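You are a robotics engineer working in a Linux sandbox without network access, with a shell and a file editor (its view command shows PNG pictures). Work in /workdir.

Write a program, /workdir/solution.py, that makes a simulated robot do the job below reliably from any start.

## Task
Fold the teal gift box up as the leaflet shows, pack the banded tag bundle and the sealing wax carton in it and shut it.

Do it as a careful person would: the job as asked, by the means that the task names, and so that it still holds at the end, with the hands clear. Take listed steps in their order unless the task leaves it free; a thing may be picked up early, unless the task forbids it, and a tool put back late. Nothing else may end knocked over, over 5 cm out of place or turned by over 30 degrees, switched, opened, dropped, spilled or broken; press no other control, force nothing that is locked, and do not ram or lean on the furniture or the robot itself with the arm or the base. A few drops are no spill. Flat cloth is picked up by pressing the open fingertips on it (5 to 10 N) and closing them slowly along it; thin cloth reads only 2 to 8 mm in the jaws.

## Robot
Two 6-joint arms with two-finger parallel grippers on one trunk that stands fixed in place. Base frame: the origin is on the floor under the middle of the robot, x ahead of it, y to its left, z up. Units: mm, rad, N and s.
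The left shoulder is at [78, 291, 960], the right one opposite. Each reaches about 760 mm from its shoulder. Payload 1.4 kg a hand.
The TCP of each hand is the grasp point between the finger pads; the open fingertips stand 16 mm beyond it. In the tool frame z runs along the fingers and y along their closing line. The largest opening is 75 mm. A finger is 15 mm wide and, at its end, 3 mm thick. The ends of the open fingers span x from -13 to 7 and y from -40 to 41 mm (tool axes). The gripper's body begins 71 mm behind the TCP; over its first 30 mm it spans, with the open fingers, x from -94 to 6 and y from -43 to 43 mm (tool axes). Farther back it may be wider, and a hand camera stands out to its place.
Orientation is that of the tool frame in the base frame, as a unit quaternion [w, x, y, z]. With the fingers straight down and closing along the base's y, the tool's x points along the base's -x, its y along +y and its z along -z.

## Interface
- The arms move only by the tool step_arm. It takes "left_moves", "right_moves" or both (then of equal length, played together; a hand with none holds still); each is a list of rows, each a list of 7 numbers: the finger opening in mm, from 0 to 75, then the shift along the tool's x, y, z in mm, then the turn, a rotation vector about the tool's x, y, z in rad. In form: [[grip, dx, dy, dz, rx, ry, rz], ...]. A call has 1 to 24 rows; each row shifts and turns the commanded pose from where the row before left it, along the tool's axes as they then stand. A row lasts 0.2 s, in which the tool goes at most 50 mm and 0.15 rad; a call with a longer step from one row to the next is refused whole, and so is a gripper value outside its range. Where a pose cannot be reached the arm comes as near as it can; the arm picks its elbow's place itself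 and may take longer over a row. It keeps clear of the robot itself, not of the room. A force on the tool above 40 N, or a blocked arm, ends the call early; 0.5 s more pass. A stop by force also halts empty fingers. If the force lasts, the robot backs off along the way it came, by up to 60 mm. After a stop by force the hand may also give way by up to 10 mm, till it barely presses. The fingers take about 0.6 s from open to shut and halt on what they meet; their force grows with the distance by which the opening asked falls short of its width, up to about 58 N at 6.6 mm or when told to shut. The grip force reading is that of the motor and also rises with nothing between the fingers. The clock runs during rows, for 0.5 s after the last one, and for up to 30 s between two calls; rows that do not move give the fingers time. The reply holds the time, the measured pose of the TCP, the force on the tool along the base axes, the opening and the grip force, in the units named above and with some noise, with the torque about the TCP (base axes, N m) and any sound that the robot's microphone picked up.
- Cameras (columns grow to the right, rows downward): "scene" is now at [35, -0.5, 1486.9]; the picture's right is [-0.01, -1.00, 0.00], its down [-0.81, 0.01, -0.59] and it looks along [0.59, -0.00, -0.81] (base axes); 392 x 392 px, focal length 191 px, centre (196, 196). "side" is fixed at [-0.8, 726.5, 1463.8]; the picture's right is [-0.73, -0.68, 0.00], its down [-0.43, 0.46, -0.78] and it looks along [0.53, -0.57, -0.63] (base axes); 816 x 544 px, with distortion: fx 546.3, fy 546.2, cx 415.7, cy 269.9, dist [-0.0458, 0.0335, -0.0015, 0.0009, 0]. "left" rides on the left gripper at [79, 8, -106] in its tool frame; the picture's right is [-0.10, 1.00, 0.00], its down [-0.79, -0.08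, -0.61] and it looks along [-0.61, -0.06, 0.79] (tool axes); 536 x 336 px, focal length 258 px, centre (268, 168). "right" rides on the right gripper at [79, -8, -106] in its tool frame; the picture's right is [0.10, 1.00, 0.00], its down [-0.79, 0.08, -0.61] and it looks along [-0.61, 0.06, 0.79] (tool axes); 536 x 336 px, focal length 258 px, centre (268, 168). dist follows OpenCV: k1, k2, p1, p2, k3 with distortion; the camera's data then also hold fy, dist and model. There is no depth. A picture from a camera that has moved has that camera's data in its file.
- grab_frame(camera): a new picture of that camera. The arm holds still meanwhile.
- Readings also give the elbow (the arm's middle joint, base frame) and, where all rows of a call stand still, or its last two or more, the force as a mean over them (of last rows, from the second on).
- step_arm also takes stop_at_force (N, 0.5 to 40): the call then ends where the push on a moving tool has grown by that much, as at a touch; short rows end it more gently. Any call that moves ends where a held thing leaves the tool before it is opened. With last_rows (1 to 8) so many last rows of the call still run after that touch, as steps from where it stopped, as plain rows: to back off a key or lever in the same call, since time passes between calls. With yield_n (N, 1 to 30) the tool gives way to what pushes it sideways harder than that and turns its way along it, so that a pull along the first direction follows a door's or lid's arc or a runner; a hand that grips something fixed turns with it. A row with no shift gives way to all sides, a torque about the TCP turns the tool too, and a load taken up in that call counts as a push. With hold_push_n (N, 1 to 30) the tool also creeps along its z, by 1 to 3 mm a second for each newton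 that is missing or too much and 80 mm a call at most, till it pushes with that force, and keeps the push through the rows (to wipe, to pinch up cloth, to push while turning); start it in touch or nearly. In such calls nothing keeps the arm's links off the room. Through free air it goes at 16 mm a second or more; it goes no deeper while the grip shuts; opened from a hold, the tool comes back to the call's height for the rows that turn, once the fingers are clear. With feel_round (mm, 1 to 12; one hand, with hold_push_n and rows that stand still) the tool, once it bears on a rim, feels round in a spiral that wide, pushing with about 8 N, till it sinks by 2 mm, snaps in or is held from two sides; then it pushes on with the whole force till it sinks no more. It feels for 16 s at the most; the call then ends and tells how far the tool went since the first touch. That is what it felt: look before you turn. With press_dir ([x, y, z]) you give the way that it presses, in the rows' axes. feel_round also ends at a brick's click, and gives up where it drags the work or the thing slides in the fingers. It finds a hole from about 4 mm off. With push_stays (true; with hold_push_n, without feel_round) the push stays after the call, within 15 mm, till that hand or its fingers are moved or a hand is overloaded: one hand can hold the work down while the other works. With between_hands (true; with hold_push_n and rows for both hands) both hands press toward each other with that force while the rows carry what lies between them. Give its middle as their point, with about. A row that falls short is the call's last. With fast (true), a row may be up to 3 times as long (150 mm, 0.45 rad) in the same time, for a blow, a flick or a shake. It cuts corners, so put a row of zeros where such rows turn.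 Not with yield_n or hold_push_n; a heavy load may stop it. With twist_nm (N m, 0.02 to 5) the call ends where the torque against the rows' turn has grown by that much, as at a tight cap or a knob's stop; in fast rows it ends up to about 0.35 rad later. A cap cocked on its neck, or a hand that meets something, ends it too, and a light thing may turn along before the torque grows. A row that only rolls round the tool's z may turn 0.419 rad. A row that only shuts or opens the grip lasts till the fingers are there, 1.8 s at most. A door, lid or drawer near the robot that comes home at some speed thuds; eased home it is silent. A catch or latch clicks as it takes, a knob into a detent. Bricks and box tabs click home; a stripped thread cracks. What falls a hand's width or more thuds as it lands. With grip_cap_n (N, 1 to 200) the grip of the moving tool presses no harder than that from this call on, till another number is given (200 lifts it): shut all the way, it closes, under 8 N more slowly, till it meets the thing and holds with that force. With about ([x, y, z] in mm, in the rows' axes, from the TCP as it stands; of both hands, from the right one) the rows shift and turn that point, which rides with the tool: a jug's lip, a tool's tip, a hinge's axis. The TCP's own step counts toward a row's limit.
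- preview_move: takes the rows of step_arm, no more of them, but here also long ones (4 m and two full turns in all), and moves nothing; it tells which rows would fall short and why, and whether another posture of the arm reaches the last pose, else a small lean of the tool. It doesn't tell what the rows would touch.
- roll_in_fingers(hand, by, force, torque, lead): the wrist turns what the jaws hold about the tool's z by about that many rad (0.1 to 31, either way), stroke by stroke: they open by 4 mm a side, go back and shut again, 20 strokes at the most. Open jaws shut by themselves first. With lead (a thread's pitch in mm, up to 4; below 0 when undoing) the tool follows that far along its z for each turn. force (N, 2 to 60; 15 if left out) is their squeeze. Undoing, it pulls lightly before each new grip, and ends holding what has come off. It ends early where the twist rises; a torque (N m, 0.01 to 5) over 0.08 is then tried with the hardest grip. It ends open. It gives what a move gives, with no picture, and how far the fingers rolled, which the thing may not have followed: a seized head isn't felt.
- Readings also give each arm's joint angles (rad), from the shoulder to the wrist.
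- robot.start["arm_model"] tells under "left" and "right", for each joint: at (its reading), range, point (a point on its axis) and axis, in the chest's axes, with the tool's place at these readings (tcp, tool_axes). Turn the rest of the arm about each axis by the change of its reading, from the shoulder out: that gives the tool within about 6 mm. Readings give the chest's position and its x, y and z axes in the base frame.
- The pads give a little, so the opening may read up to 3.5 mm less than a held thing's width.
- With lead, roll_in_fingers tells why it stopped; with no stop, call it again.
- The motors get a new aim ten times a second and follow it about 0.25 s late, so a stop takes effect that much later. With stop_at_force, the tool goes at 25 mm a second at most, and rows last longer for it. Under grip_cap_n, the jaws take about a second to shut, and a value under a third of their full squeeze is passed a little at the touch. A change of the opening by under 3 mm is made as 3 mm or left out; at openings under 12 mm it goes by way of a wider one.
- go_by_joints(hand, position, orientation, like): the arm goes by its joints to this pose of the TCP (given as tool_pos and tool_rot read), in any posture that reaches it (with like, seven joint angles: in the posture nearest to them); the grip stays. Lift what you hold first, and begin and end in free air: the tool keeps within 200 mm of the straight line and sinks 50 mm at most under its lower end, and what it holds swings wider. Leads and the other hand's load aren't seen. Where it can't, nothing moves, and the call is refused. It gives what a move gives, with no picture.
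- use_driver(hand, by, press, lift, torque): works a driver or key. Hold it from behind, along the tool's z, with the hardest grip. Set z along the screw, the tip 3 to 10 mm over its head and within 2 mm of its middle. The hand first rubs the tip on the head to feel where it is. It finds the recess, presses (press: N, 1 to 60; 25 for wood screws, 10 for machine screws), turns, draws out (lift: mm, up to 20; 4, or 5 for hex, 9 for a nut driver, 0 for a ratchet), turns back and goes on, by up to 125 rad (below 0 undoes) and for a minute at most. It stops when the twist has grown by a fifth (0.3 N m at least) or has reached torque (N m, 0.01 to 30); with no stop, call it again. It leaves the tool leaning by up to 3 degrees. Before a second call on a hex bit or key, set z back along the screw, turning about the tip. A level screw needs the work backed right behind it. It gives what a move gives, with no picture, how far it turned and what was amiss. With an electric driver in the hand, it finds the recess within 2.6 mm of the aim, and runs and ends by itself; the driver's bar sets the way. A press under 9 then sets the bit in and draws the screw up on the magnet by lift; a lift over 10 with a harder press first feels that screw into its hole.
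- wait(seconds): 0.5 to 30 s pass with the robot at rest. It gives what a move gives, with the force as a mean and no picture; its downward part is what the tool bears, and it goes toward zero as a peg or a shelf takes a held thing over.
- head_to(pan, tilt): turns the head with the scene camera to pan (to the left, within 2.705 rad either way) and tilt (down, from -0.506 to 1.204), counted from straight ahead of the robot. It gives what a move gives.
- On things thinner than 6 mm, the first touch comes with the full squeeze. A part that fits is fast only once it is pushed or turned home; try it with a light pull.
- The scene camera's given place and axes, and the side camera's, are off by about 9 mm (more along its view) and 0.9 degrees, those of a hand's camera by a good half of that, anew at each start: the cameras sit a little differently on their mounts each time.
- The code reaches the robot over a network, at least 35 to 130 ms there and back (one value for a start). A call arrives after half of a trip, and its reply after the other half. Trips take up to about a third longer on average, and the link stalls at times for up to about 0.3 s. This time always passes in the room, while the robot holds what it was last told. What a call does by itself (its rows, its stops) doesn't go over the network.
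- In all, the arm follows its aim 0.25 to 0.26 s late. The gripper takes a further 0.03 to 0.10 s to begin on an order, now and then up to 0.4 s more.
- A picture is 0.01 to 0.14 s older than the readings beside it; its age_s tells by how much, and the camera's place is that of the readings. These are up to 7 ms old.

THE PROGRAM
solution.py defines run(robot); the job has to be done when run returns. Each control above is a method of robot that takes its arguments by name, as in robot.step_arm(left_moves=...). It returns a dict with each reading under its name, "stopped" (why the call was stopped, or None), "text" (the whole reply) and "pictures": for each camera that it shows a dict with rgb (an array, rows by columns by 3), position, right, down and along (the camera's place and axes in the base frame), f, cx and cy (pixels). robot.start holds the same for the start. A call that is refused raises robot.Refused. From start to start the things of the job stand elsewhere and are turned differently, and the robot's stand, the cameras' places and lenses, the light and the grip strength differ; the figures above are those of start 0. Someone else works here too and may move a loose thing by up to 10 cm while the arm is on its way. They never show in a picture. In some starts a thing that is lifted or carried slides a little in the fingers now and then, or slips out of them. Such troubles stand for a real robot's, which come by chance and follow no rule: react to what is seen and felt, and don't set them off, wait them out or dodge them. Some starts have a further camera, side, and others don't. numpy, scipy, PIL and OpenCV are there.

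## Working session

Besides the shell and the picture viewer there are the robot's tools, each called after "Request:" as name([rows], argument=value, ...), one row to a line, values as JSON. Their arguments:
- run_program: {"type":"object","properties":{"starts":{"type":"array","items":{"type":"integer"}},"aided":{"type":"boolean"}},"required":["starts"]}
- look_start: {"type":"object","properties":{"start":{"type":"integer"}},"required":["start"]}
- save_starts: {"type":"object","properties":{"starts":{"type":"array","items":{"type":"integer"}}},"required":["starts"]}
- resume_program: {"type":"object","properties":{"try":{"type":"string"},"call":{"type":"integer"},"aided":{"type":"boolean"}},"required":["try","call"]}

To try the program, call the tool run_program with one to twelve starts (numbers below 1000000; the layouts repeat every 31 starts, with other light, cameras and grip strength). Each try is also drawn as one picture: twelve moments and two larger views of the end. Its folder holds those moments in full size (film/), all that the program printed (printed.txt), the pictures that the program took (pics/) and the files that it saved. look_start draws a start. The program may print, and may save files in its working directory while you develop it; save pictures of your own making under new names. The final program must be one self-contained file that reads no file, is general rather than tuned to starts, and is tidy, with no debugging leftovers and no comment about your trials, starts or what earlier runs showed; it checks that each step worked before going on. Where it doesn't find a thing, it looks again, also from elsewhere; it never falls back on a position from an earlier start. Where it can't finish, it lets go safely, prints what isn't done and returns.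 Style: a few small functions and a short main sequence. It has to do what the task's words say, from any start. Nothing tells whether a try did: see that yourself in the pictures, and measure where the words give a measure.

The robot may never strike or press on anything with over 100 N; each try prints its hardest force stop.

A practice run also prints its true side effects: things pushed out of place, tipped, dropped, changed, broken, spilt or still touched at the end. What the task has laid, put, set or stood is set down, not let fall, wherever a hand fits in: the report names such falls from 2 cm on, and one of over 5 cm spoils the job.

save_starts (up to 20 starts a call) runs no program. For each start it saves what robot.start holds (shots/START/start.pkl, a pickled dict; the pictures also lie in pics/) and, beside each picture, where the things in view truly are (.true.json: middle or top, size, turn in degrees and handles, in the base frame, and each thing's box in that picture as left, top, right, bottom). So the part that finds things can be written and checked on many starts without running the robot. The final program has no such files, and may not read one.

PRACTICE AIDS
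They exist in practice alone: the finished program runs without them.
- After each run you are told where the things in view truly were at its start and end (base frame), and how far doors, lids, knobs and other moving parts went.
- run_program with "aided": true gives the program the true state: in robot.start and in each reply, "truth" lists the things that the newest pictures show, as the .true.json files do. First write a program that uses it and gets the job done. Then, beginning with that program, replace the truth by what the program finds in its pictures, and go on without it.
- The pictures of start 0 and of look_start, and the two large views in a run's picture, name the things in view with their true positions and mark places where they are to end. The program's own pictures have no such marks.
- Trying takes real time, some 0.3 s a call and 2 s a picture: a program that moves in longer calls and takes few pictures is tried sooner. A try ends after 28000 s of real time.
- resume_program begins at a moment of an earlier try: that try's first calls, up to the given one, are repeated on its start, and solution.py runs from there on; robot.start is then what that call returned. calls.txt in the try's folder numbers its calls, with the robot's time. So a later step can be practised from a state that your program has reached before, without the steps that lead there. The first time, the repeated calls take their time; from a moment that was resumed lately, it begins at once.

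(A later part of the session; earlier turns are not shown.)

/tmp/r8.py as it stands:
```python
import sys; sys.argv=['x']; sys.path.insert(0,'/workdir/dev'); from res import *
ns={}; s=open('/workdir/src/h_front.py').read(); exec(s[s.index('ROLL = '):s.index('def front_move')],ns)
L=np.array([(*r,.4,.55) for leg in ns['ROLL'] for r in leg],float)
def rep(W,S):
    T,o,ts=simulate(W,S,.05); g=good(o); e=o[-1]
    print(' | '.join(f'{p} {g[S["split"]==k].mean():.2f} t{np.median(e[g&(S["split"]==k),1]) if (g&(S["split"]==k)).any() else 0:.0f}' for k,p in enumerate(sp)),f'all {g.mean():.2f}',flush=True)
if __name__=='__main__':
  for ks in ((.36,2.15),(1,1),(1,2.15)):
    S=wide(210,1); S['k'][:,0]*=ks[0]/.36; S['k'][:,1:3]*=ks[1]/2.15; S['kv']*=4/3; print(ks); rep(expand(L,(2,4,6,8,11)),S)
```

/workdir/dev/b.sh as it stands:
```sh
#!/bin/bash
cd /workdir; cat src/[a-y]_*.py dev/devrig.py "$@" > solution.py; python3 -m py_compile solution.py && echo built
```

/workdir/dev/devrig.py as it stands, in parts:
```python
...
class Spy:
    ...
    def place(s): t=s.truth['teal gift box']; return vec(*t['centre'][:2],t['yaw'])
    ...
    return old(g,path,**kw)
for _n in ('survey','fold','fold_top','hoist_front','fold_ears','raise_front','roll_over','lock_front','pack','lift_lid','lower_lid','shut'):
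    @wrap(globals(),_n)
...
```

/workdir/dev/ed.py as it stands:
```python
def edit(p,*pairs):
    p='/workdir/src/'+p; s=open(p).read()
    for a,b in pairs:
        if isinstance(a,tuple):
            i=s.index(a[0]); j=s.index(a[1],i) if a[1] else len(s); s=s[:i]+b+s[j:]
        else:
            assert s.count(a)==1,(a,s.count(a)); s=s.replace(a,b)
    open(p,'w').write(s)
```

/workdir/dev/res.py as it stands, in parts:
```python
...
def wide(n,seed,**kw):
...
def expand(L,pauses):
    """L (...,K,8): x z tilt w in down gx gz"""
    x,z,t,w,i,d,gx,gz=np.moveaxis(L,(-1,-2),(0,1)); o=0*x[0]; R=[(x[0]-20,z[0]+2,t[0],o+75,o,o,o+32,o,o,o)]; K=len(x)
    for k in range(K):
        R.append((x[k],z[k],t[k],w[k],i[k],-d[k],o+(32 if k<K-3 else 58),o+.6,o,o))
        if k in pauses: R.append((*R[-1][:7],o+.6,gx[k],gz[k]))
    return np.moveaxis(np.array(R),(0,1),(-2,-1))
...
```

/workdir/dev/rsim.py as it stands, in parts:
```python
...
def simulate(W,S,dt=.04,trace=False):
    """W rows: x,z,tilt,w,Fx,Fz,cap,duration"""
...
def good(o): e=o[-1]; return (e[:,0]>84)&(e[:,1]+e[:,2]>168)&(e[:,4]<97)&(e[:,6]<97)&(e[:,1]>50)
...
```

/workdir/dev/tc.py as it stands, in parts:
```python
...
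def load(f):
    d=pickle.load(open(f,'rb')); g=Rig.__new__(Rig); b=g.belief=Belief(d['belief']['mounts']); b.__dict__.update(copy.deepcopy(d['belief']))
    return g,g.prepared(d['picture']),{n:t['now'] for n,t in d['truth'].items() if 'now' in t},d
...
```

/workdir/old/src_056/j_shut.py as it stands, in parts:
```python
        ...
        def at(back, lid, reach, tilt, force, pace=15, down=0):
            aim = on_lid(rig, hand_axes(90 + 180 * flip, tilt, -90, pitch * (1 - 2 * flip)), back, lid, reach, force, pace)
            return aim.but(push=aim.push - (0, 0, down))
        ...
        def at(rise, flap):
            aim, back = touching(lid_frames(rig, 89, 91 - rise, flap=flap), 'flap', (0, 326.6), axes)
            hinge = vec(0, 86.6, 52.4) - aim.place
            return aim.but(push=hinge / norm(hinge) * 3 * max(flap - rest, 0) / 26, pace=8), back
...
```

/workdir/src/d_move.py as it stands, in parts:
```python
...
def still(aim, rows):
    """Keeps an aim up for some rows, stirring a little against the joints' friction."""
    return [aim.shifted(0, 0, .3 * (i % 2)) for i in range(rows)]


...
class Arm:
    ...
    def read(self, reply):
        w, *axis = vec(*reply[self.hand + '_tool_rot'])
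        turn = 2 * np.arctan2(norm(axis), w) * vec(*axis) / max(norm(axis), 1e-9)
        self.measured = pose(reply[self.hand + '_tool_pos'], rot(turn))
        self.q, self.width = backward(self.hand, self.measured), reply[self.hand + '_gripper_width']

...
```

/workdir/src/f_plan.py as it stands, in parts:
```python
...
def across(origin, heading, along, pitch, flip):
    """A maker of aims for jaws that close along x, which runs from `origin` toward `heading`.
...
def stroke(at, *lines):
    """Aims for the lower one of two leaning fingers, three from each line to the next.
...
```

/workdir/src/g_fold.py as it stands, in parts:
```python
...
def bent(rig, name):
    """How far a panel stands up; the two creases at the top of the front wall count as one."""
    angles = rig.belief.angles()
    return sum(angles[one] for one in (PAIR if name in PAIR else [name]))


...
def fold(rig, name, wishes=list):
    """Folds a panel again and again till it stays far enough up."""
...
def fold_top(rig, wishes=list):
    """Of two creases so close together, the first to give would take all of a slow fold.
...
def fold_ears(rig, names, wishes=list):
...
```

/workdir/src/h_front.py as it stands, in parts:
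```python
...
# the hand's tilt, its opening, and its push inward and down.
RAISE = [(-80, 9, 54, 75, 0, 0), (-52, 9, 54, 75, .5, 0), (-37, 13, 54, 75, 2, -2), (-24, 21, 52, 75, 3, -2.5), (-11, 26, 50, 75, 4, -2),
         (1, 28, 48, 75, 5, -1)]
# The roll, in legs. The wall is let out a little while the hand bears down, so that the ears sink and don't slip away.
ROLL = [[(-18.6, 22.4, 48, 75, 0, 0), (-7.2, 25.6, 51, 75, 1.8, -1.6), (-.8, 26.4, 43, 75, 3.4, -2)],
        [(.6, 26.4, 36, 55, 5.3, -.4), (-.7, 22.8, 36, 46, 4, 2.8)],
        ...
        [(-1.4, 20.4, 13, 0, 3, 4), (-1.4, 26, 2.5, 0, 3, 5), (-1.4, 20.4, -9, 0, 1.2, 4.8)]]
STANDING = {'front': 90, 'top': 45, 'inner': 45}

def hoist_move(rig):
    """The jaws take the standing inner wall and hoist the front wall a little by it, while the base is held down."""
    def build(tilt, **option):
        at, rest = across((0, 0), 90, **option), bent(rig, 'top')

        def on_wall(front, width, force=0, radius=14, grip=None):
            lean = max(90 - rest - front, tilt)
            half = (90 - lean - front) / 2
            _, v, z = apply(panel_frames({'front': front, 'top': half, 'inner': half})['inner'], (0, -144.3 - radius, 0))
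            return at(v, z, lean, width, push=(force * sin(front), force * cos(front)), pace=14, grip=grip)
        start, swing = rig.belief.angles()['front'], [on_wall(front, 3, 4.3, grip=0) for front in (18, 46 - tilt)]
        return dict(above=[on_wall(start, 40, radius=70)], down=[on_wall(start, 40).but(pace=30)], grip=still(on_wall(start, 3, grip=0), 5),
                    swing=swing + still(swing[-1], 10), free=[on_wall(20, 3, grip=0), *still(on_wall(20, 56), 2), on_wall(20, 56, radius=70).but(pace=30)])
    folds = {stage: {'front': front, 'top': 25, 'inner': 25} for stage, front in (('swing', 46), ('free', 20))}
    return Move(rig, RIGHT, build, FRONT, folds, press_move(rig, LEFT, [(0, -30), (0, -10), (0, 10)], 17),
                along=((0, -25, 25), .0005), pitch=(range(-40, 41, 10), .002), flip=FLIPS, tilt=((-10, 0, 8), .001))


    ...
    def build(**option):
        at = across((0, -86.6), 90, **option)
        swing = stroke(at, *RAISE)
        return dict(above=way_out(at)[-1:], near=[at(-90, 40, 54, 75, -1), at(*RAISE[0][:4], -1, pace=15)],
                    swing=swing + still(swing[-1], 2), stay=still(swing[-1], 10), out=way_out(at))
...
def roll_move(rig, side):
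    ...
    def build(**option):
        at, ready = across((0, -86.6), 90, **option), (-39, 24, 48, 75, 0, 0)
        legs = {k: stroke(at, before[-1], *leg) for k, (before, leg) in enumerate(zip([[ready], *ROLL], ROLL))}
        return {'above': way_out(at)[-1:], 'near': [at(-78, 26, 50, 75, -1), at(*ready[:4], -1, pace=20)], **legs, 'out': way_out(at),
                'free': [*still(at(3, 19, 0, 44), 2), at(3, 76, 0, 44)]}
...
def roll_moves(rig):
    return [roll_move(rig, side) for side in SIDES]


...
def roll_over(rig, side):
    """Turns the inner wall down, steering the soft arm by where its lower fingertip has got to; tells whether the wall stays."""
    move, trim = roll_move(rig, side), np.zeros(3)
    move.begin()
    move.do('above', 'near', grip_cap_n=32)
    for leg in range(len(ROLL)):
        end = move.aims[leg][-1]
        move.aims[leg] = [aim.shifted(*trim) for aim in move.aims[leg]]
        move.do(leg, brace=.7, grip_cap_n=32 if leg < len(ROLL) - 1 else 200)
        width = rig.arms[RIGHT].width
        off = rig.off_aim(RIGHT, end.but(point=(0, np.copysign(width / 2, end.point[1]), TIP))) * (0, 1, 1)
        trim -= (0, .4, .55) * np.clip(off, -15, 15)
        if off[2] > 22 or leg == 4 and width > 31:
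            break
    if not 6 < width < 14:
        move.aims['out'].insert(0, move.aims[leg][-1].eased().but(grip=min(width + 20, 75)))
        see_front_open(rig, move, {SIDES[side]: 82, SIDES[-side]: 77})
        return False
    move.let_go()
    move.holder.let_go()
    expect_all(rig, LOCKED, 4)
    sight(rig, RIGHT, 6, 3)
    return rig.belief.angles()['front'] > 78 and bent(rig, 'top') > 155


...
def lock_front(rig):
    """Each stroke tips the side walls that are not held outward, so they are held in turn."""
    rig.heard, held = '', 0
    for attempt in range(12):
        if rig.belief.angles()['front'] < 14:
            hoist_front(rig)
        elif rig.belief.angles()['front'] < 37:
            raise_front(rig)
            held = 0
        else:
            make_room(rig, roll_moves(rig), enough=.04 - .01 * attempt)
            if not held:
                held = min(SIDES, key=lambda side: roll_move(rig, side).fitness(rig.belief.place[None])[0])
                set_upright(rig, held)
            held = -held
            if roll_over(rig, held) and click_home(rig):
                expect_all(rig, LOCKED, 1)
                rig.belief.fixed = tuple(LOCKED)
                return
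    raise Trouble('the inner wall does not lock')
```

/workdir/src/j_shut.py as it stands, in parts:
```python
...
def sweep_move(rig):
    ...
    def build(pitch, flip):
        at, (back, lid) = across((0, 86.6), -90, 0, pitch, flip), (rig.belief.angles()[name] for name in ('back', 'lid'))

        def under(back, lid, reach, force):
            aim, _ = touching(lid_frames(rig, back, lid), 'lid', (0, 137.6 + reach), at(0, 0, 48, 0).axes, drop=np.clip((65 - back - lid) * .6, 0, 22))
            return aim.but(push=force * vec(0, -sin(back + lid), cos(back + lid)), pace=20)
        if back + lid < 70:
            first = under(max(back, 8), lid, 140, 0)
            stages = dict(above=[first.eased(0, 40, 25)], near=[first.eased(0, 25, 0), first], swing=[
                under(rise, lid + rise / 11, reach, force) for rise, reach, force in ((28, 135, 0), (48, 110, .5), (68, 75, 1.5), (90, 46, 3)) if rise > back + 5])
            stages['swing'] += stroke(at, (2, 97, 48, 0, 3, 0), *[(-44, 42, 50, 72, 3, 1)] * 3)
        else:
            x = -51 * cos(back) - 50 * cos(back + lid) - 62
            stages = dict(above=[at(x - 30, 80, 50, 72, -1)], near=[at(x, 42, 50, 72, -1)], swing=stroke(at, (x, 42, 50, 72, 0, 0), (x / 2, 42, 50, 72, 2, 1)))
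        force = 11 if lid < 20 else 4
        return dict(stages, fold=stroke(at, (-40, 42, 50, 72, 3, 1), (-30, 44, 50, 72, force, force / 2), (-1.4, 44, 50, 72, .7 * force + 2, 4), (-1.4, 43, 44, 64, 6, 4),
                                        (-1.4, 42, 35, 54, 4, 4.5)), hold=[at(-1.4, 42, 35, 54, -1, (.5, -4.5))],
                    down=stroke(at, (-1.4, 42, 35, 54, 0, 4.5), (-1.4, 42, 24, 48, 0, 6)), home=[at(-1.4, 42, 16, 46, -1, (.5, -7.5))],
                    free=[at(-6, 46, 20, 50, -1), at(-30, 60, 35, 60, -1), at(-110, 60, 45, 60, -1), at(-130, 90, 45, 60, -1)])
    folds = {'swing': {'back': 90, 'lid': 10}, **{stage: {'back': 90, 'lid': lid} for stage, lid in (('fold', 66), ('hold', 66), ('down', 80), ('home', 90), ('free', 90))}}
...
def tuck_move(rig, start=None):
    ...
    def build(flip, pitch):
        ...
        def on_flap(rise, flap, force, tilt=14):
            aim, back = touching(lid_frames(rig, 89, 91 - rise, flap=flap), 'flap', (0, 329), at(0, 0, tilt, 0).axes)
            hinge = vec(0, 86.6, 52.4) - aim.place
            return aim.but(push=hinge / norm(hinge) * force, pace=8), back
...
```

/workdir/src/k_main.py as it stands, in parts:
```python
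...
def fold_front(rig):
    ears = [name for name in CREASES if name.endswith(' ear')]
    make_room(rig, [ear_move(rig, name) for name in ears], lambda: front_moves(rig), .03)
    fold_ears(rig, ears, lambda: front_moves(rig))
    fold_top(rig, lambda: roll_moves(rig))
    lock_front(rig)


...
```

```bash
cd /workdir; cat > /tmp/e2.py <<'E'
exec(open('/workdir/dev/ed.py').read())
edit('j_shut.py',
(("        return dict(stages, fold=","                    free=[at(-6, 46"),'''        fold = stroke(at, (-40, 42, 50, 72, 3, 1), (-30, 44, 50, 72, force, force / 2), (-1.4, 44, 50, 72, .7 * force + 2, 4),
                      (-1.4, 43, 44, 64, 6, 4), (-1.4, 42, 35, 54, 4, 4))
        return dict(stages, fold=fold + still(fold[-1], 12), hold=[at(-1.4, 42, 35, 54, -1, (.5, -3.5))],
                    down=stroke(at, (-1.4, 42, 35, 54, 0, 3.5), (-1.4, 42, 24, 48, 0, 6)), home=[at(-1.4, 42, 16, 46, -1, (.5, -7.5))],
'''),
("'flap', (0, 329)","'flap', (0, 332)"))
edit('k_main.py',("    fold_top(rig, lambda: roll_moves(rig))\n","    fold_top(rig, lambda: roll_moves(rig))\n    fold_ears(rig, [name for name in ears if 'front' in name], lambda: roll_moves(rig))\n"))
E
python3 /tmp/e2.py; sed -i "s/'raise_front','roll_over'/'raise_front','set_upright','roll_over'/" dev/devrig.py; cat > dev/p2.py <<'E'
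LIMIT=1100
def plan(): return [survey,fold_sides,fold_front,fold_lid,pack_box,shut_box]
E
bash dev/b.sh dev/p2.py; cat dev/fake.py; cat src/i_pack.py
```

```text
built
"""A kinematic stand-in for the robot: checks that a script runs and stays in reach."""
import sys,pickle,os,json,glob
K=int(sys.argv[1]); os.makedirs(f'/tmp/fake_start{K}',exist_ok=True); os.chdir(f'/tmp/fake_start{K}'); open('log.txt','w')
src=open('/workdir/solution.py').read(); exec(compile(src,'/workdir/solution.py','exec'))
from scipy.spatial.transform import Rotation
TV,PLACE0,THINGS=pickle.load(open('/workdir/v/tables.pkl','rb'))[K%31]
class Fake:
    class Refused(Exception): pass
    def __init__(s,start):
        s.start=dict(pickle.load(open(f'/workdir/shots/{start}/start.pkl','rb')))
        s.T={h:pose(s.start[h+'_tool_pos'],Rotation.from_quat(np.roll(s.start[h+'_tool_rot'],-1)).as_matrix()) for h in HANDS}; s.w={h:75 for h in HANDS}; s.t=0; s.cap=200; s.item=0
    def reply(s):
        r={'stopped':None,'time':s.t}
        for h in HANDS: r.update({h+'_tool_pos':s.T[h][:3,3],h+'_tool_rot':np.roll(Rotation.from_matrix(s.T[h][:3,:3]).as_quat(),1),h+'_gripper_width':s.w[h] or (45 if s.cap==11 else 7),h+'_wrist_force':[0,0,0],h+'_gripper_force':0})
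        return r
    def step_arm(s,**kw):
        s.cap=kw.get('grip_cap_n',s.cap); json.dumps(kw)
        for h in HANDS:
            assert len(kw.get(h+'_moves',[]))<=24
            for row in kw.get(h+'_moves',[]):
                k=3 if kw.get('fast') else 1
                assert norm(row[1:4])<=50*k and norm(row[4:])<=.15*k and 0<=row[0]<=75,row
                s.T[h]=s.T[h]@nudge(vec(*row[1:])); s.w[h]=row[0]
        s.t+=.6+.2*max(len(kw.get(h+'_moves',[])) for h in HANDS)
        G=gap(*[arm_balls(h,backward(h,s.T[h]),s.w[h]) for h in HANDS])
        if G<40: log('   GAP',round(G))
        return s.reply()
    def wait(s,seconds): s.t+=seconds; return s.reply()
    def head_to(s,**k): return s.reply()
    def grab_frame(s,camera): return {'pictures':s.start['pictures']}
SNAP=False; LIMIT=5000
Rig.look=lambda s,c,p=None: True
Rig.picture=lambda s,c: None
Rig.touched=lambda *a: None
Rig.off_aim=lambda *a: np.zeros(3)
def find_box(rig,*a): rig.belief.assume(60,PLACE0,(1,1,1)); rig.heard='click'; return True
Table.__init__=lambda s,*a: s.__dict__.update(TV)
Rig.outer_share=lambda *a: .2
def spot_items(rig,p,items,packed):
    for i in items:
        if i.place is None: i.place=vec(*THINGS[i.name]['centre'][:2],THINGS[i.name]['yaw'])
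    return True
Item.locate=lambda s,rig,p,m,*a: (1,vec(*m))
@wrap(globals(),'draw_nearer')
def _(old,g,item): old(g,item); d=SHOULDER[RIGHT][:2]-item.place[:2]; item.place[:2]+=60*d/norm(d); log('DRAWN')
@wrap(globals(),'click_move')
def _(old,g,*a): g.heard='click, click'; return old(g,*a)
@wrap(globals(),'shift_box')
def _(old,g,m,goal): old(g,m,goal); g.belief.place[:]=goal
@wrap(Belief,'expect')
def _(old,b,n,a,s): old(b,n,{('front',42):50,('lid',78):90,('back',85):88}.get((n,a),a+3*(a>80 and n.endswith(' ear'))),s)
f=Fake(K%31)
if STATE:
    d=pickle.load(open(STATE,'rb')); f.T={h:d['arms'][h]['command'] for h in HANDS}
run(f)


# ---------------------------------------------------------------- packing

BOARD, THICK = 6, 16


class Item:
    """A thing to pack, known by the white paper on its top. `paper` is that paper's length and width; a band runs down the sides."""

    def __init__(self, name, width, paper, banded):
        self.name, self.width, self.paper, self.banded = name, width, vec(*paper), banded
        self.place = None

    def pattern(self, rim, floor, side):
        """Points just inside the paper's outline, and just outside each of its edges. `side` tells which flank is in view."""
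        inner, outers = [], []
        for axis, sign in product((0, 1), (-1, 1)):
            z = floor + (0 if self.banded and (axis, sign) == (1, side) else THICK)
            for points, beyond in ((inner, -rim), (outers, rim)):
                edge = np.outer(np.linspace(-.8, .8, 7), self.paper / 2)
                edge[:, axis] = sign * (self.paper[axis] / 2 + beyond)
                points.append(raised(edge, z))
        return np.vstack(inner + [raised([(0, 0)] * 4, floor + THICK)]), outers

    def locate(self, rig, picture, middle, reach, floor=BOARD):
        """The best place near `middle` in a picture, with its contrast."""
        r, _, b = cv2.split(cv2.GaussianBlur(picture['rgb'].astype(np.float32), (0, 0), .6))
        pale = np.where(np.isnan(picture['teal']), .75, np.where(picture['teal'] > .08, .55, np.clip(b / (r + 3), .5, 1)))
        eye = rig.belief.camera(picture)[:3, 3]
        for rim, steps in ((6, (4, 4, 10)), (5 if picture['name'] == 'scene' else 2.5, (1, 1, 2))):
            towards = apply(inv(flat_pose(*middle)), eye)
            side = np.sign(towards[1]) * (rim < 5 and abs(towards[1]) > 24)
            contrast, middle = best_place(rig, picture, pale, *self.pattern(rim, floor, side), *around(middle, reach, steps))
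            reach = (7, 7, 12)
        return contrast, middle


def find_items(rig, items, packed):
    """Looks for the items in a scene picture, trying the palest spots but those in the box where something is packed."""
    for pan, tilt in ((None, None), (-.3, .9), (0, 1.)):
        rig.park(*HANDS)
        if pan is not None:
            rig.take(rig.robot.head_to(pan=pan, tilt=tilt))
        picture = rig.picture('scene')
        if spot_items(rig, picture, items, packed):
            return
    raise Trouble(' or '.join(f'the {item.name}' for item in items) + ' cannot be found')


def spot_items(rig, picture, items, packed):
    cells = np.stack(np.meshgrid(np.arange(220, 880, 4), np.arange(-480, 250, 4), TABLE + BOARD + THICK), -1)[:, :, 0]
    r, _, b = (seen_at(rig, picture, image, cells, 0) for image in cv2.split(picture['rgb'].astype(np.float32)))
    pale = np.where(seen_at(rig, picture, picture['teal'], cells) < .08, np.clip(b / (r + 3), .5, 1), .6)
    blobs = gaussian_filter(pale, 3) - gaussian_filter(pale, 8)
    peaks = (blobs == maximum_filter(blobs, 9)) & (blobs > .015) & (rig.table.inside(cells) > 0)
    for spot in packed:
        peaks &= norm((cells - apply(rig.belief.box(), spot))[..., :2], axis=-1) > 40
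    spots = cells[peaks][np.argsort(-blobs[peaks])[:10]]
    for item in items:
        found = [item.locate(rig, picture, (x, y, 0), (28 if item.paper[0] > 50 else 12,) * 2 + (90,)) for x, y, _ in spots]
        contrast, item.place = max(found, key=lambda one: one[0], default=(0, None))
        if contrast < .08:
            return False
        spots = spots[norm(spots[:, :2] - item.place[:2], axis=1) > 50]
    return True


SLOTS = [(37, 4, 90), (-37, 4, 90), (0, 38, 0), (0, -30, 0)]     # pairs of places side by side in the box


def grasp(item, flip, skew, tilt, pitch, width):
    """The aim that takes an item across its width, in the frame of the floor under its middle."""
    height = 2 + 7.5 * abs(sin(pitch)) + width / 2 * abs(sin(tilt))
    return Aim((0, 0, height), hand_axes(90 + 180 * flip + skew, tilt, 90 + skew, pitch), width)


def pick_aims(rig, item, **hold):
    aim = grasp(item, width=75 if hold['skew'] else item.width + 24, **hold).seen_from(inv(rig.belief.box()) @ flat_pose(*item.place, TABLE + BOARD))
    shut = aim.but(opening=item.width, grip=0)
    return dict(above=[aim.shifted(0, 0, 66)], down=[aim.shifted(0, 0, 26), *still(aim.but(pace=10), 2)], grip=still(shut, 8),
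                lift=[shut.shifted(0, 0, 12).but(pace=8), shut.shifted(0, 0, 76).but(pace=25)], free=[aim, aim, aim.shifted(0, 0, 62)])


def put_aims(item, slot, turn, **hold):
    u, v, heading = SLOTS[slot]
    aim = grasp(item, width=item.width, **{**hold, 'flip': 0, 'skew': 0}).seen_from(flat_pose(u, v, heading + turn, 2 * HALF))
    held, loose = aim.but(grip=0), aim.but(opening=item.width + 13)
    return dict(above=[held.shifted(0, 0, 76)], down=[held.shifted(0, 0, 14).but(pace=18), *still(held.shifted(0, 0, -3).but(pace=5), 2)],
                free=[loose, loose, loose.shifted(0, 0, 20).but(pace=12), loose.shifted(0, 0, 75)])


def put_move(rig, item, slots, tilts=(0,), pitches=range(-40, 41, 10)):
    return Move(rig, RIGHT, lambda **option: put_aims(item, **option), ('base',), slot=(slots, 0), turn=((0, 180), 0), tilt=(tilts, 0), pitch=(pitches, 0))


def plan_transfer(rig, item, slots):
    """The moves that pick an item up and put it down with one and the same grip, and their lower score."""
    tilts, pitches = (0, -6, 6), range(-40, 41, 10)
    pick = Move(rig, RIGHT, lambda **hold: pick_aims(rig, item, **hold), flip=FLIPS, skew=((0, -15, 15, -28, 28), .002), tilt=(tilts, .004), pitch=(pitches, .0005))
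    put = put_move(rig, item, slots, tilts, pitches)
    picks, puts = (move.scores(rig.belief.place[None]).reshape(-1, len(tilts) * len(pitches)) for move in (pick, put))
    both = np.minimum(picks.max(0), puts.max(0)) + .2 * (picks.max(0) + puts.max(0))
    grip = both.argmax()
    for move, scores in ((pick, picks), (put, puts)):
        move.settle_on(scores[:, grip].argmax() * len(both) + grip)
    return pick, put, picks[:, grip].max(), puts[:, grip].max()


def draw_nearer(rig, item):
    """Hooks a fingertip behind an item that is out of reach and draws it toward the arm, its nearer end first."""
    frame, to_box = flat_pose(*item.place, TABLE + BOARD), inv(rig.belief.box())
    out = np.r_[item.place[:2] - SHOULDER[RIGHT][:2], 0]
    out /= norm(out)
    along, across = out @ frame[:3, :2]
    off = -20 * np.sign(along) * abs(across)
    edge = apply(frame, (off, 0, 9)) + out * min((47 + abs(off)) / (abs(along) + 1e-6), item.width / 2 / (abs(across) + 1e-6))
    heading = np.degrees(np.arctan2(out[1], out[0]))

    def build(lean, roll):
        aim = Aim(edge + out * (8 + (7 + 7 * cos(roll)) * sin(lean) / cos(lean)), hand_axes(heading + 90 + roll, lean, heading), 0, pace=10)
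        end = aim.shifted(*-75 * out)
        stages = dict(above=[aim.eased(*(0, 0, 60) - 40 * out)], down=[aim.eased(0, 0, 22), aim], draw=[end],
                      free=[end.eased(0, 0, 25), end.eased(0, 0, 65)])
        return {stage: [one.seen_from(to_box) for one in aims] for stage, aims in stages.items()}
    move = Move(rig, RIGHT, build, lean=(range(20, 61, 5), .0005), roll=((-90, -60, 0, 60, 90), 0))
    move.choose()
    move.come()
    move.do('above', 'down', 'draw', 'free')


def holds(rig, item):
    return -7 < rig.arms[RIGHT].width - item.width < 6


def pick_up(rig, item, pick):
    """Looks closely at the item and takes it; tells whether it is in the hand."""
    pick.come()
    pick.do('above', grip_cap_n=200)
    contrast, place = item.locate(rig, rig.picture(RIGHT), item.place, (24, 24, 30))
    if contrast < .1:
        return False
    item.place = place
    pick.rebuild()
    pick.do('above', 'down')
    pick.do('grip', grip_cap_n=11)
    if holds(rig, item) and pick.do('lift') and holds(rig, item):
        return True
    rig.go({RIGHT: [pick.aims['grip'][0].but(pace=15)]})
    pick.let_go()
    return False


def put_down(rig, item, put):
    """Carries the item into the box and sets it down; tells whether it is seen lying there."""
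    put.rebuild()
    rig.travel(RIGHT, put.aims['above'][0], 78, gently=True)
    if not holds(rig, item):
        return False
    rig.belief.unsettle(3, 1.5)
    if not rig.look(RIGHT):
        rig.belief.unsettle(40, 12)
        rig.look('scene')
    put.do('above', 'down')
    put.let_go()
    sight(rig, RIGHT)
    u, v, heading = SLOTS[put.option['slot']]
    middle = (*apply(rig.belief.box(), (u, v, 0))[:2], heading + rig.belief.place[2])
    return any(item.locate(rig, rig.picture(camera), middle, (24, 24, 30), 2 * HALF)[0] > .08 for camera in (RIGHT, 'scene'))


def pack(rig, wishes):
    items, packed = [Item('sealing wax carton', 42, (88, 35), False), Item('banded tag bundle', 48, (36, 48), True)], []
    make_room(rig, [put_move(rig, items[0], (slot,), pitches=(-20, 0, 20)) for slot in (0, 1)], wishes, .03)
    for _ in range(10):
        find_items(rig, items, packed)
        item = min(items, key=lambda one: norm(one.place[:2] - SHOULDER[RIGHT][:2]))
        spot = apply(inv(rig.belief.box()), (*item.place[:2], TABLE))
        if abs(spot).max() > 68:
            slots = [max(range(len(SLOTS)), key=lambda slot: norm(SLOTS[slot][:2] - packed[0][:2]))] if packed else range(len(SLOTS))
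            pick, put, picking, putting = plan_transfer(rig, item, slots)
            if picking < -.04:
                draw_nearer(rig, item)
                continue
            if putting < 0 and make_room(rig, [put_move(rig, item, slots, (put.option['tilt'],), (put.option['pitch'],))], wishes):
                continue
            if not (pick_up(rig, item, pick) and put_down(rig, item, put)):
                continue
            spot = vec(*SLOTS[put.option['slot']][:2], 0)
        items.remove(item)
        packed.append(spot)
        if not items:
            return
    raise Trouble(' and '.join(f'the {item.name}' for item in items) + ' could not be put in')
```

```bash
cd /workdir; for k in 9 23; do (time python3 dev/fake.py $k) 2>&1 | grep -v '^$' | head -3; awk '/== fold_top/{f=1} f' /tmp/fake_start$k/log.txt | awk '/== fold flap/{exit} 1' | cut -c1-110; done; cat /tmp/es_f.log; echo; cat /tmp/es_g.log
```

```text
real 59 sim 653
real	0m59.857s
user	0m52.499s
== fold_top
== fold inner
  > pinch_move r si-1 al0 pi0 fl0 ti0 s0.13 c0.00 pair0.00
99 217s SHIFT [405 74 5] -> [375 74 -13] 
103 221s   r above+down e[0 0 0] g40/0   
104 223s   r grip e[0 0 0] g7/0   
105 224s   r hold e[0 0 0] g7/0   
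  > fold_move l al-25 pi0 fl1 le0 s0.11 c0.02 pair0.11
112 239s   l above+land e[0 0 0] g60/0 o0.20  
113 241s   l grip e[0 0 0] g37/0   
115 247s   l fold+free e[0 0 0] g75/0   
  > fold_move l al-25 pi0 fl1 le8 s0.11 c0.03 pair0.11
116 250s   l above+land e[0 0 0] g58/0 o0.20  
117 252s   l grip e[0 0 0] g32/0   
118 257s   l fold+free e[0 0 0] g75/0   
118 257s MARK fold 
  > fold_move l al-25 pi0 fl1 le0 s0.13 c0.01 pair0.13
119 260s   l above+land e[0 0 0] g75/0   
120 263s   l fold+more e[0 0 0] g25/0   
== fold top
  > fold_move l al0 pi0 fl1 le0 s0.07 c0.07 pair0.07
122 269s   l above+land e[0 0 0] g75/0   
124 278s   l fold+more+free e[0 0 0] g75/0   
124 278s MARK fold 
124 278s MARK fold_top 
== fold_ears
124 278s MARK fold_ears 
== lock_front
== hoist_front
  > hoist_move r al0 pi0 fl0 ti8 s0.13 c0.01 pair0.10
  > press_move l sp2 ro80 le5 to-35 s0.13 c0.01 pair0.00
130 291s   l above+down+hold e[0 0 0] g7/0   
131 292s   r above+down e[0 0 0] g40/0   
132 294s   r grip e[0 0 0] g7/0   
133 297s   r swing e[0 0 0] g7/0  h[0 0 0] 
135 301s MARK hoist_front 
== raise_front
  > raise_move r al0 pi0 fl0 s0.14 c0.00 pair0.13
  > press_move l sp2 ro80 le20 to-35 s0.12 c0.02 pair0.00
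141 313s   l above+down+hold e[0 0 0] g7/0   
142 318s   r above+near+swing e[0 0 0] g75/0  h[0 0 0] 
143 320s   r stay e[0 0 0] g75/0  h[0 0 0] 
144 322s   r out e[0 0 0] g75/0   
145 323s MARK raise_front 
  > pinch_move l si-1 al0 pi0 fl1 ti0 s0.13 c0.00 pair0.00
146 326s SHIFT [375 74 -13] -> [405 154 5] 
150 332s   l above+down e[0 0 0] g40/0   
151 333s   l grip e[0 0 0] g7/0   
152 334s   l hold e[0 0 0] g7/0   
== set_upright
  > pinch_move l si1 al40 pi0 fl0 ti0 s0.13 c0.00 pair0.13
158 343s   l above+down e[0 0 0] g40/0   
159 345s   l grip e[0 0 0] g7/0   
160 346s   l hold e[0 0 0] g7/0   
161 348s MARK set_upright 
== roll_over
  > roll_move r al-12 pi-20 fl0 s0.06 c0.05 pair0.02
  > pinch_move l si-1 al40 pi30 fl1 ti0 s0.08 c0.06 pair0.00
167 360s   l above+down e[0 0 0] g40/0   
168 361s   l grip e[0 0 0] g7/0   
169 363s   l hold e[0 0 0] g7/0   
170 364s   r above+near e[0 0 0] g75/0   
171 367s   r 0 e[0 0 0] g75/0  h[0 0 0] 
172 368s   r 1 e[0 0 0] g46/0  h[0 0 0] 
173 370s   r 2 e[0 0 0] g42/0  h[0 0 0] 
174 372s   r 3 e[0 0 0] g34/0  h[0 0 0] 
175 374s   r 4 e[0 0 0] g7/0  h[0 0 0] 
176 377s   r 5 e[0 0 0] g7/0  h[0 0 0] 
178 381s MARK roll_over 
  > click_move l fl0 pi0 le0 s0.14 c0.00 pair0.14
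182 391s   l above+press+free e[0 0 0] g36/0   
182 391s MARK lock_front 
real 100 sim 778
real	1m40.665s
user	1m28.600s
== fold_top
== fold inner
  > fold_move l al0 pi20 fl1 le0 s0.06 c0.06 pair0.06
154 314s   l above+land e[0 0 0] g60/0 o0.20  
155 316s   l grip e[0 0 0] g37/0   
157 322s   l fold+free e[0 0 0] g75/0   
  > fold_move l al0 pi20 fl1 le0 s0.08 c0.04 pair0.08
158 325s   l above+land e[0 0 0] g58/0 o0.20  
159 327s   l grip e[0 0 0] g37/0   
161 333s   l fold+free e[0 0 0] g75/0   
161 333s MARK fold 
  > fold_move l al0 pi20 fl1 le0 s0.08 c0.04 pair0.08
162 336s   l above+land e[0 0 0] g75/0   
163 340s   l fold+more e[0 0 0] g25/0   
== fold top
  > pinch_move l si-1 al0 pi0 fl0 ti0 s0.14 c0.00 pair0.00
164 343s SHIFT [519 142 -16] -> [519 262 -34] 
168 348s   l above+down e[0 0 0] g40/0   
169 350s   l grip e[0 0 0] g7/0   
170 350s   l hold e[0 0 0] g7/0   
  > fold_move l al0 pi0 fl1 le0 s0.06 c0.07 pair0.06
176 362s   l above+land e[0 0 0] g75/0   
178 371s   l fold+more+free e[0 0 0] g75/0   
178 371s MARK fold 
178 371s MARK fold_top 
== fold_ears
178 371s MARK fold_ears 
== lock_front
== hoist_front
  > pinch_move l si-1 al0 pi0 fl0 ti0 s0.14 c0.00 pair0.00
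178 371s SHIFT [519 262 -34] -> [519 62 -16] 
182 376s   l above+down e[0 0 0] g40/0   
183 378s   l grip e[0 0 0] g7/0   
184 378s   l hold e[0 0 0] g7/0   
  > hoist_move r al0 pi0 fl0 ti8 s0.12 c0.01 pair0.09
  > press_move l sp2 ro0 le48 to-35 s0.08 c0.03 pair0.00
192 397s   l above+down+hold e[0 0 0] g7/0   
193 398s   r above+down e[0 0 0] g40/0   
194 400s   r grip e[0 0 0] g7/0   
195 403s   r swing e[0 0 0] g7/0  h[0 0 0] 
197 407s MARK hoist_front 
== raise_front
  > raise_move r al0 pi0 fl0 s0.12 c0.00 pair0.11
  > press_move l sp2 ro80 le20 to0 s0.10 c0.02 pair0.00
203 419s   l above+down+hold e[0 0 0] g7/0   
204 424s   r above+near+swing e[0 0 0] g75/0  h[0 0 0] 
205 427s   r stay e[0 0 0] g75/0  h[0 0 0] 
206 428s   r out e[0 0 0] g75/0   
207 430s MARK raise_front 
  > pinch_move l si-1 al0 pi0 fl1 ti0 s0.13 c0.00 pair0.00
208 432s SHIFT [519 62 -16] -> [519 62 20] 
212 439s   l above+down e[0 0 0] g40/0   
213 440s   l grip e[0 0 0] g7/0   
214 441s   l hold e[0 0 0] g7/0   
== set_upright
  > pinch_move l si-1 al0 pi0 fl1 ti0 s0.12 c0.00 pair0.12
217 447s   l above+down e[0 0 0] g40/0   
218 449s   l grip e[0 0 0] g7/0   
219 451s   l hold e[0 0 0] g7/0   
220 453s MARK set_upright 
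== roll_over
  > roll_move r al0 pi-30 fl0 s0.05 c0.06 pair-0.01
  > pinch_move l si1 al40 pi-30 fl0 ti0 s-0.02 c0.06 pair0.00
226 464s   l above+down e[0 0 0] g40/0   
227 466s   l grip e[0 0 0] g7/0   
228 468s   l hold e[0 0 0] g7/0   
229 469s   r above+near e[0 0 0] g75/0   
230 472s   r 0 e[0 0 0] g75/0  h[0 0 0] 
231 473s   r 1 e[0 0 0] g46/0  h[0 0 0] 
232 475s   r 2 e[0 0 0] g42/0  h[0 0 0] 
233 477s   r 3 e[0 0 0] g34/0  h[0 0 0] 
234 479s   r 4 e[0 0 0] g7/0  h[0 0 0] 
235 482s   r 5 e[0 0 0] g7/0  h[0 0 0] 
237 485s MARK roll_over 
  > click_move l fl0 pi-30 le10 s0.01 c0.10 pair0.01
241 495s   l above+press+free e[0 0 0] g36/0   
241 495s MARK lock_front 
1 1.66 0.71; 9 1.8 0.77; 17 1.81 0.78; 25 1.76 0.75; 33 1.82 0.79; 41 1.83 0.8; 49 1.78 0.78; 57 1.93 0.84; 65 2.0 0.87; 
1 1.77 0.76; 9 1.79 0.76; 17 1.76 0.76; 25 1.71 0.73; 33 1.78 0.78; 41 1.82 0.79; 49 1.83 0.8; 57 2.03 0.88; 65 1.96 0.84; 
```

```bash
cd /workdir; cat > /tmp/e3.py <<'E'
exec(open('/workdir/dev/ed.py').read())
edit('h_front.py',
("    def build(tilt, **option):\n        at, rest = across((0, 0), 90, **option), bent(rig, 'top')","    def build(less, **option):\n        at, rest = across((0, 0), 90, **option), bent(rig, 'top')"),
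("lean = max(90 - rest - front, tilt)","lean = max(90 - rest - front, less - 10)"),
("(18, 46 - tilt)","(18, 55 - .7 * less)"),
("tilt=((-10, 0, 8), .001))","less=((0, 10, 18), .002))"),
("RAISE = [(-80, 9, 54, 75, 0, 0), (-52, 9, 54, 75, .5, 0)","RAISE = [(-80, 8.5, 54, 75, 0, 0), (-52, 8, 54, 75, .5, 0)"),
("['front'] < 14:","['front'] < 17 - attempt:"))
E
python3 /tmp/e3.py; sleep 480; cat > /tmp/r11.py <<'E'
names=__import__('sys').argv[1:]
exec(open('/tmp/r8.py').read().split("if __name__")[0])
import pickle
for nm in names:
    L,p,_=pickle.load(open(f'/tmp/es_{nm}.pkl','rb')); print(L); rep(expand(L,p),wide(420,1))
E
python3 /tmp/r11.py f g; cat /tmp/es_f.log; echo; cat /tmp/es_g.log
```

```text
1 1.66 0.71; 9 1.8 0.77; 17 1.81 0.78; 25 1.76 0.75; 33 1.82 0.79; 41 1.83 0.8; 49 1.78 0.78; 57 1.93 0.84; 65 2.0 0.87; 73 1.81 0.79; 81 1.95 0.85; 89 2.03 0.88; 97 1.96 0.85; 105 1.97 0.85; 113 1.98 0.85; 121 1.92 0.83; 129 2.04 0.89; 137 2.09 0.89; 145 1.99 0.86; 
1 1.77 0.76; 9 1.79 0.76; 17 1.76 0.76; 25 1.71 0.73; 33 1.78 0.78; 41 1.82 0.79; 49 1.83 0.8; 57 2.03 0.88; 65 1.96 0.84; 73 1.78 0.77; 81 1.94 0.84; 89 2.07 0.9; 97 2.0 0.86; 105 1.99 0.87; 113 2.02 0.88; 121 1.98 0.86; 129 2.05 0.89; 137 2.08 0.89; 145 1.97 0.85; Traceback (most recent call last):
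  File "/tmp/r11.py", line 2, in <module>
    exec(open('/tmp/r8.py').read().split("if __name__")[0])
    ~~~~^^^^^^^^^^^^^^^^^^^^^^^^^^^^^^^^^^^^^^^^^^^^^^^^^^^
  File "<string>", line 2, in <module>
ValueError: substring not found
```

```bash
cd /workdir; sed -i "s#/workdir/src/h_front.py#/workdir/old/src_058/h_front.py#" /tmp/r8.py; python3 /tmp/r11.py f g
```

```text
[[-15.7  19.8  42.1  75.    0.    0.    0.4   0.6]
 [ -3.5  23.7  49.9  71.9   3.6  -2.8   0.4   0.6]
 [  4.4  28.1  50.7  70.9   5.7  -3.6   0.3   0.4]
 [  2.5  30.2  47.2  57.8   4.6  -2.2   0.4   0.6]
 [ -6.1  25.9  34.3  52.1   1.1   3.2   0.5   0.9]
 [-17.3  23.1  33.1  50.2  -0.2   6.7   0.4   0.6]
 [-20.3  22.1  33.2  48.8   4.1   6.8   0.6   0.4]
 [-16.7  19.9  28.3  44.2   5.3   7.7   0.4   0.6]
 [ -7.3  17.9  14.2  37.4   4.3   5.1   0.4   1. ]
 [ -1.   20.    3.9  30.1   5.6   3.8   0.4   0.6]
 [  2.3  16.8   4.4  30.7   4.9   2.3   0.4   0.6]
 [ -1.4   8.4  14.2   0.    2.5   3.2   0.5   0.8]
 [ -1.4  13.7  10.7   0.   -0.6   3.4   0.4   0.6]
 [ -1.4  19.2  -1.3   0.   -0.5   3.3   0.4   0.6]
 [ -1.4  16.2 -12.1   0.   -0.8   3.2   0.4   0.6]]
(46, 44) 0.92 t80 | (42, 38) 0.92 t80 | (52, 40) 0.87 t81 | (38, 52) 0.98 t74 | (60, 30) 0.82 t90 | (30, 60) 0.92 t65 | (46, 48) 0.92 t80 all 0.90
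[[-17.2  19.5  46.9  75.    0.5   0.    0.4   0.6]
 [ -6.   23.1  50.5  72.6   5.1  -3.7   0.4   0.6]
 [  3.8  23.7  49.5  74.3   6.3  -3.9  -0.    0.4]
 [  3.4  26.9  49.3  66.5   4.7  -1.6   0.4   0.6]
 [ -1.8  26.   40.8  56.9   2.5   1.9   0.7   0.6]
 [-13.   24.3  34.4  51.4   0.3   4.7   0.4   0.6]
 [-17.2  22.   32.2  48.1   2.7   6.4   0.8   0.7]
 [-15.6  22.8  29.3  45.2   4.9   6.4   0.4   0.6]
 [ -9.4  21.2  12.7  41.9   5.3   4.2   0.4   0.9]
 [ -2.6  23.5   0.4  33.4   5.9   3.8   0.4   0.6]
 [  2.2  19.6   3.7  27.3   4.7   2.8   0.4   0.6]
 [ -1.4  10.7  10.1   0.    3.5   3.9   0.7   0.5]
 [ -1.4  17.1  10.    0.    2.1   5.5   0.4   0.6]
 [ -1.4  22.6   0.9   0.    1.9   8.2   0.4   0.6]
 [ -1.4  14.4 -11.3   0.    0.6   8.1   0.4   0.6]]
(46, 44) 0.97 t80 | (42, 38) 0.92 t80 | (52, 40) 0.93 t82 | (38, 52) 0.98 t75 | (60, 30) 0.92 t91 | (30, 60) 0.92 t65 | (46, 48) 0.93 t80 all 0.94
```

```bash
cd /workdir; cat > /tmp/r12.py <<'E'
exec(open('/tmp/r8.py').read().split("if __name__")[0])
import pickle
L,p,_=pickle.load(open('/tmp/es_g.pkl','rb')); L=L.round(1); pickle.dump(L,open('/tmp/L059.pkl','wb'))
for gx,gz in ((.6,.65),(.45,.6)):
    L2=L.copy(); L2[:,6:]=(gx,gz); print(gx,gz); rep(expand(L2,p),wide(420,1))
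L2[:,6:]=(.6,.65); L2[2,6:]=(0,.4); rep(expand(L2,p),wide(420,1))
S=wide(420,3); T,o,ts=simulate(expand(L2,p),S,.05); g=good(o)
for leg,j in enumerate((4,7,10,13,17,20)):
    r=o[min(np.searchsorted(T,ts[j]),len(T)-1)]
    print(leg,'ok',*[f'{n}{np.percentile(r[g,c],(1,50,99)).round()}' for n,c in(('f',0),('w',10),('ox',12),('oz',13))],'| bad',*[f'{n}{np.percentile(r[~g,c],(10,50,90)).round()}' for n,c in(('w',10),('ox',12),('oz',13))])
for r in L: print(tuple(float(v) for v in (r[:6]+(0,1.4,0,0,0,0)).round(1)))
E
python3 /tmp/r12.py
```

```text
0.6 0.65
(46, 44) 0.97 t81 | (42, 38) 0.93 t80 | (52, 40) 0.87 t81 | (38, 52) 0.95 t75 | (60, 30) 0.87 t90 | (30, 60) 0.90 t67 | (46, 48) 0.90 t80 all 0.91
0.45 0.6
(46, 44) 0.95 t81 | (42, 38) 0.88 t81 | (52, 40) 0.90 t82 | (38, 52) 0.98 t75 | (60, 30) 0.87 t90 | (30, 60) 0.90 t67 | (46, 48) 0.92 t80 all 0.91
(46, 44) 0.97 t80 | (42, 38) 0.90 t80 | (52, 40) 0.88 t81 | (38, 52) 0.95 t74 | (60, 30) 0.87 t91 | (30, 60) 0.90 t65 | (46, 48) 0.90 t80 all 0.91
0 ok f[78. 91. 91.] w[75. 75. 75.] ox[-6.  2.  9.] oz[ 1.  8. 16.] | bad w[75. 75. 75.] ox[-3.  1.  5.] oz[ 4.  8. 11.]
1 ok f[77. 86. 90.] w[57. 57. 57.] ox[-4.  2.  7.] oz[-3.  3.  8.] | bad w[57. 57. 57.] ox[-1.  1.  5.] oz[0. 3. 6.]
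2 ok f[74. 83. 91.] w[49. 49. 50.] ox[ 9. 14. 21.] oz[-9.  5. 12.] | bad w[49. 49. 49.] ox[12. 16. 19.] oz[ 2.  8. 12.]
3 ok f[82. 90. 91.] w[42. 42. 44.] ox[ 6. 12. 20.] oz[-12.   1.  20.] | bad w[42. 42. 43.] ox[10. 13. 18.] oz[-2. 19. 23.]
4 ok f[88. 88. 91.] w[ 8. 14. 19.] ox[-4.  1.  8.] oz[-4.  6. 29.] | bad w[ 0.  2. 18.] ox[-2.  8. 11.] oz[ 7. 41. 46.]
5 ok f[90. 91. 91.] w[ 7.  8. 10.] ox[-5.  2.  8.] oz[-16.  -2.  19.] | bad w[0. 0. 4.] ox[-46.   3.  10.] oz[-14.  38.  44.]
(-16.8, 21.5, 46.3, 75.0, 0.5, 0.0)
(-5.6, 24.5, 50.0, 72.7, 5.1, -3.7)
(4.2, 24.9, 49.3, 74.7, 6.3, -4.0)
(3.8, 28.0, 50.0, 66.6, 5.0, -1.7)
(-1.4, 26.8, 41.7, 56.7, 2.7, 1.9)
(-12.5, 25.0, 35.1, 51.6, 0.3, 4.7)
(-17.1, 22.7, 32.8, 48.6, 2.7, 6.2)
(-15.7, 23.6, 29.9, 45.6, 4.8, 6.1)
(-9.6, 22.6, 12.9, 41.7, 5.1, 3.9)
(-2.8, 25.4, 0.9, 32.9, 5.8, 3.5)
(2.0, 21.2, 4.5, 27.1, 4.7, 2.7)
(-1.4, 12.2, 10.1, 0.0, 3.6, 3.9)
(-1.4, 19.0, 9.9, 0.0, 2.2, 5.5)
(-1.4, 24.3, 0.8, 0.0, 1.7, 8.0)
(-1.4, 15.9, -11.6, 0.0, 0.2, 7.9)
```

```bash
cd /workdir; cat > /tmp/e4.py <<'E'
exec(open('/workdir/dev/ed.py').read())
edit('h_front.py',
(("ROLL = [[","STANDING ="),'''ROLL = [[(-17, 21.5, 46, 75, .5, 0), (-5.5, 24.5, 50, 73, 5.1, -3.7), (4, 25, 49, 75, 6.3, -4)],
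        [(4, 28, 50, 67, 5, -1.7), (-1.5, 27, 42, 57, 2.7, 1.9)],
        [(-12.5, 25, 35, 52, .3, 4.7), (-17, 22.5, 33, 48.5, 2.7, 6.2)],
        [(-15.5, 23.5, 30, 45.5, 4.8, 6.1), (-9.5, 22.5, 13, 41.5, 5.1, 3.9)],
        [(-3, 25.5, 1, 33, 5.8, 3.5), (2, 21, 4.5, 27, 4.7, 2.7), (-1.4, 12, 10, 0, 3.6, 3.9)],
        [(-1.4, 19, 10, 0, 2.2, 5.5), (-1.4, 24, 1, 0, 1.7, 7.5), (-1.4, 17, -12, 0, .2, 7.5)]]
'''),
("trim -= (0, .4, .55) * np.clip(off, -15, 15)","trim -= .62 * np.clip(off, -15, 15)"),
("if off[2] > 22 or leg == 4","if end.place[2] + off[2] > 47 or leg == 4"),
("(-39, 24, 48, 75, 0, 0)","(-38, 23.5, 47, 75, 0, 0)"))
E
python3 /tmp/e4.py; bash dev/b.sh dev/p2.py; python3 dev/fake.py 3; grep -c . /tmp/fake_start3/log.txt; grep -E "GAP|UNREACH|Error|TROUBLE" /tmp/fake_start3/log.txt
```

```text
built
real 56 sim 627
230
```

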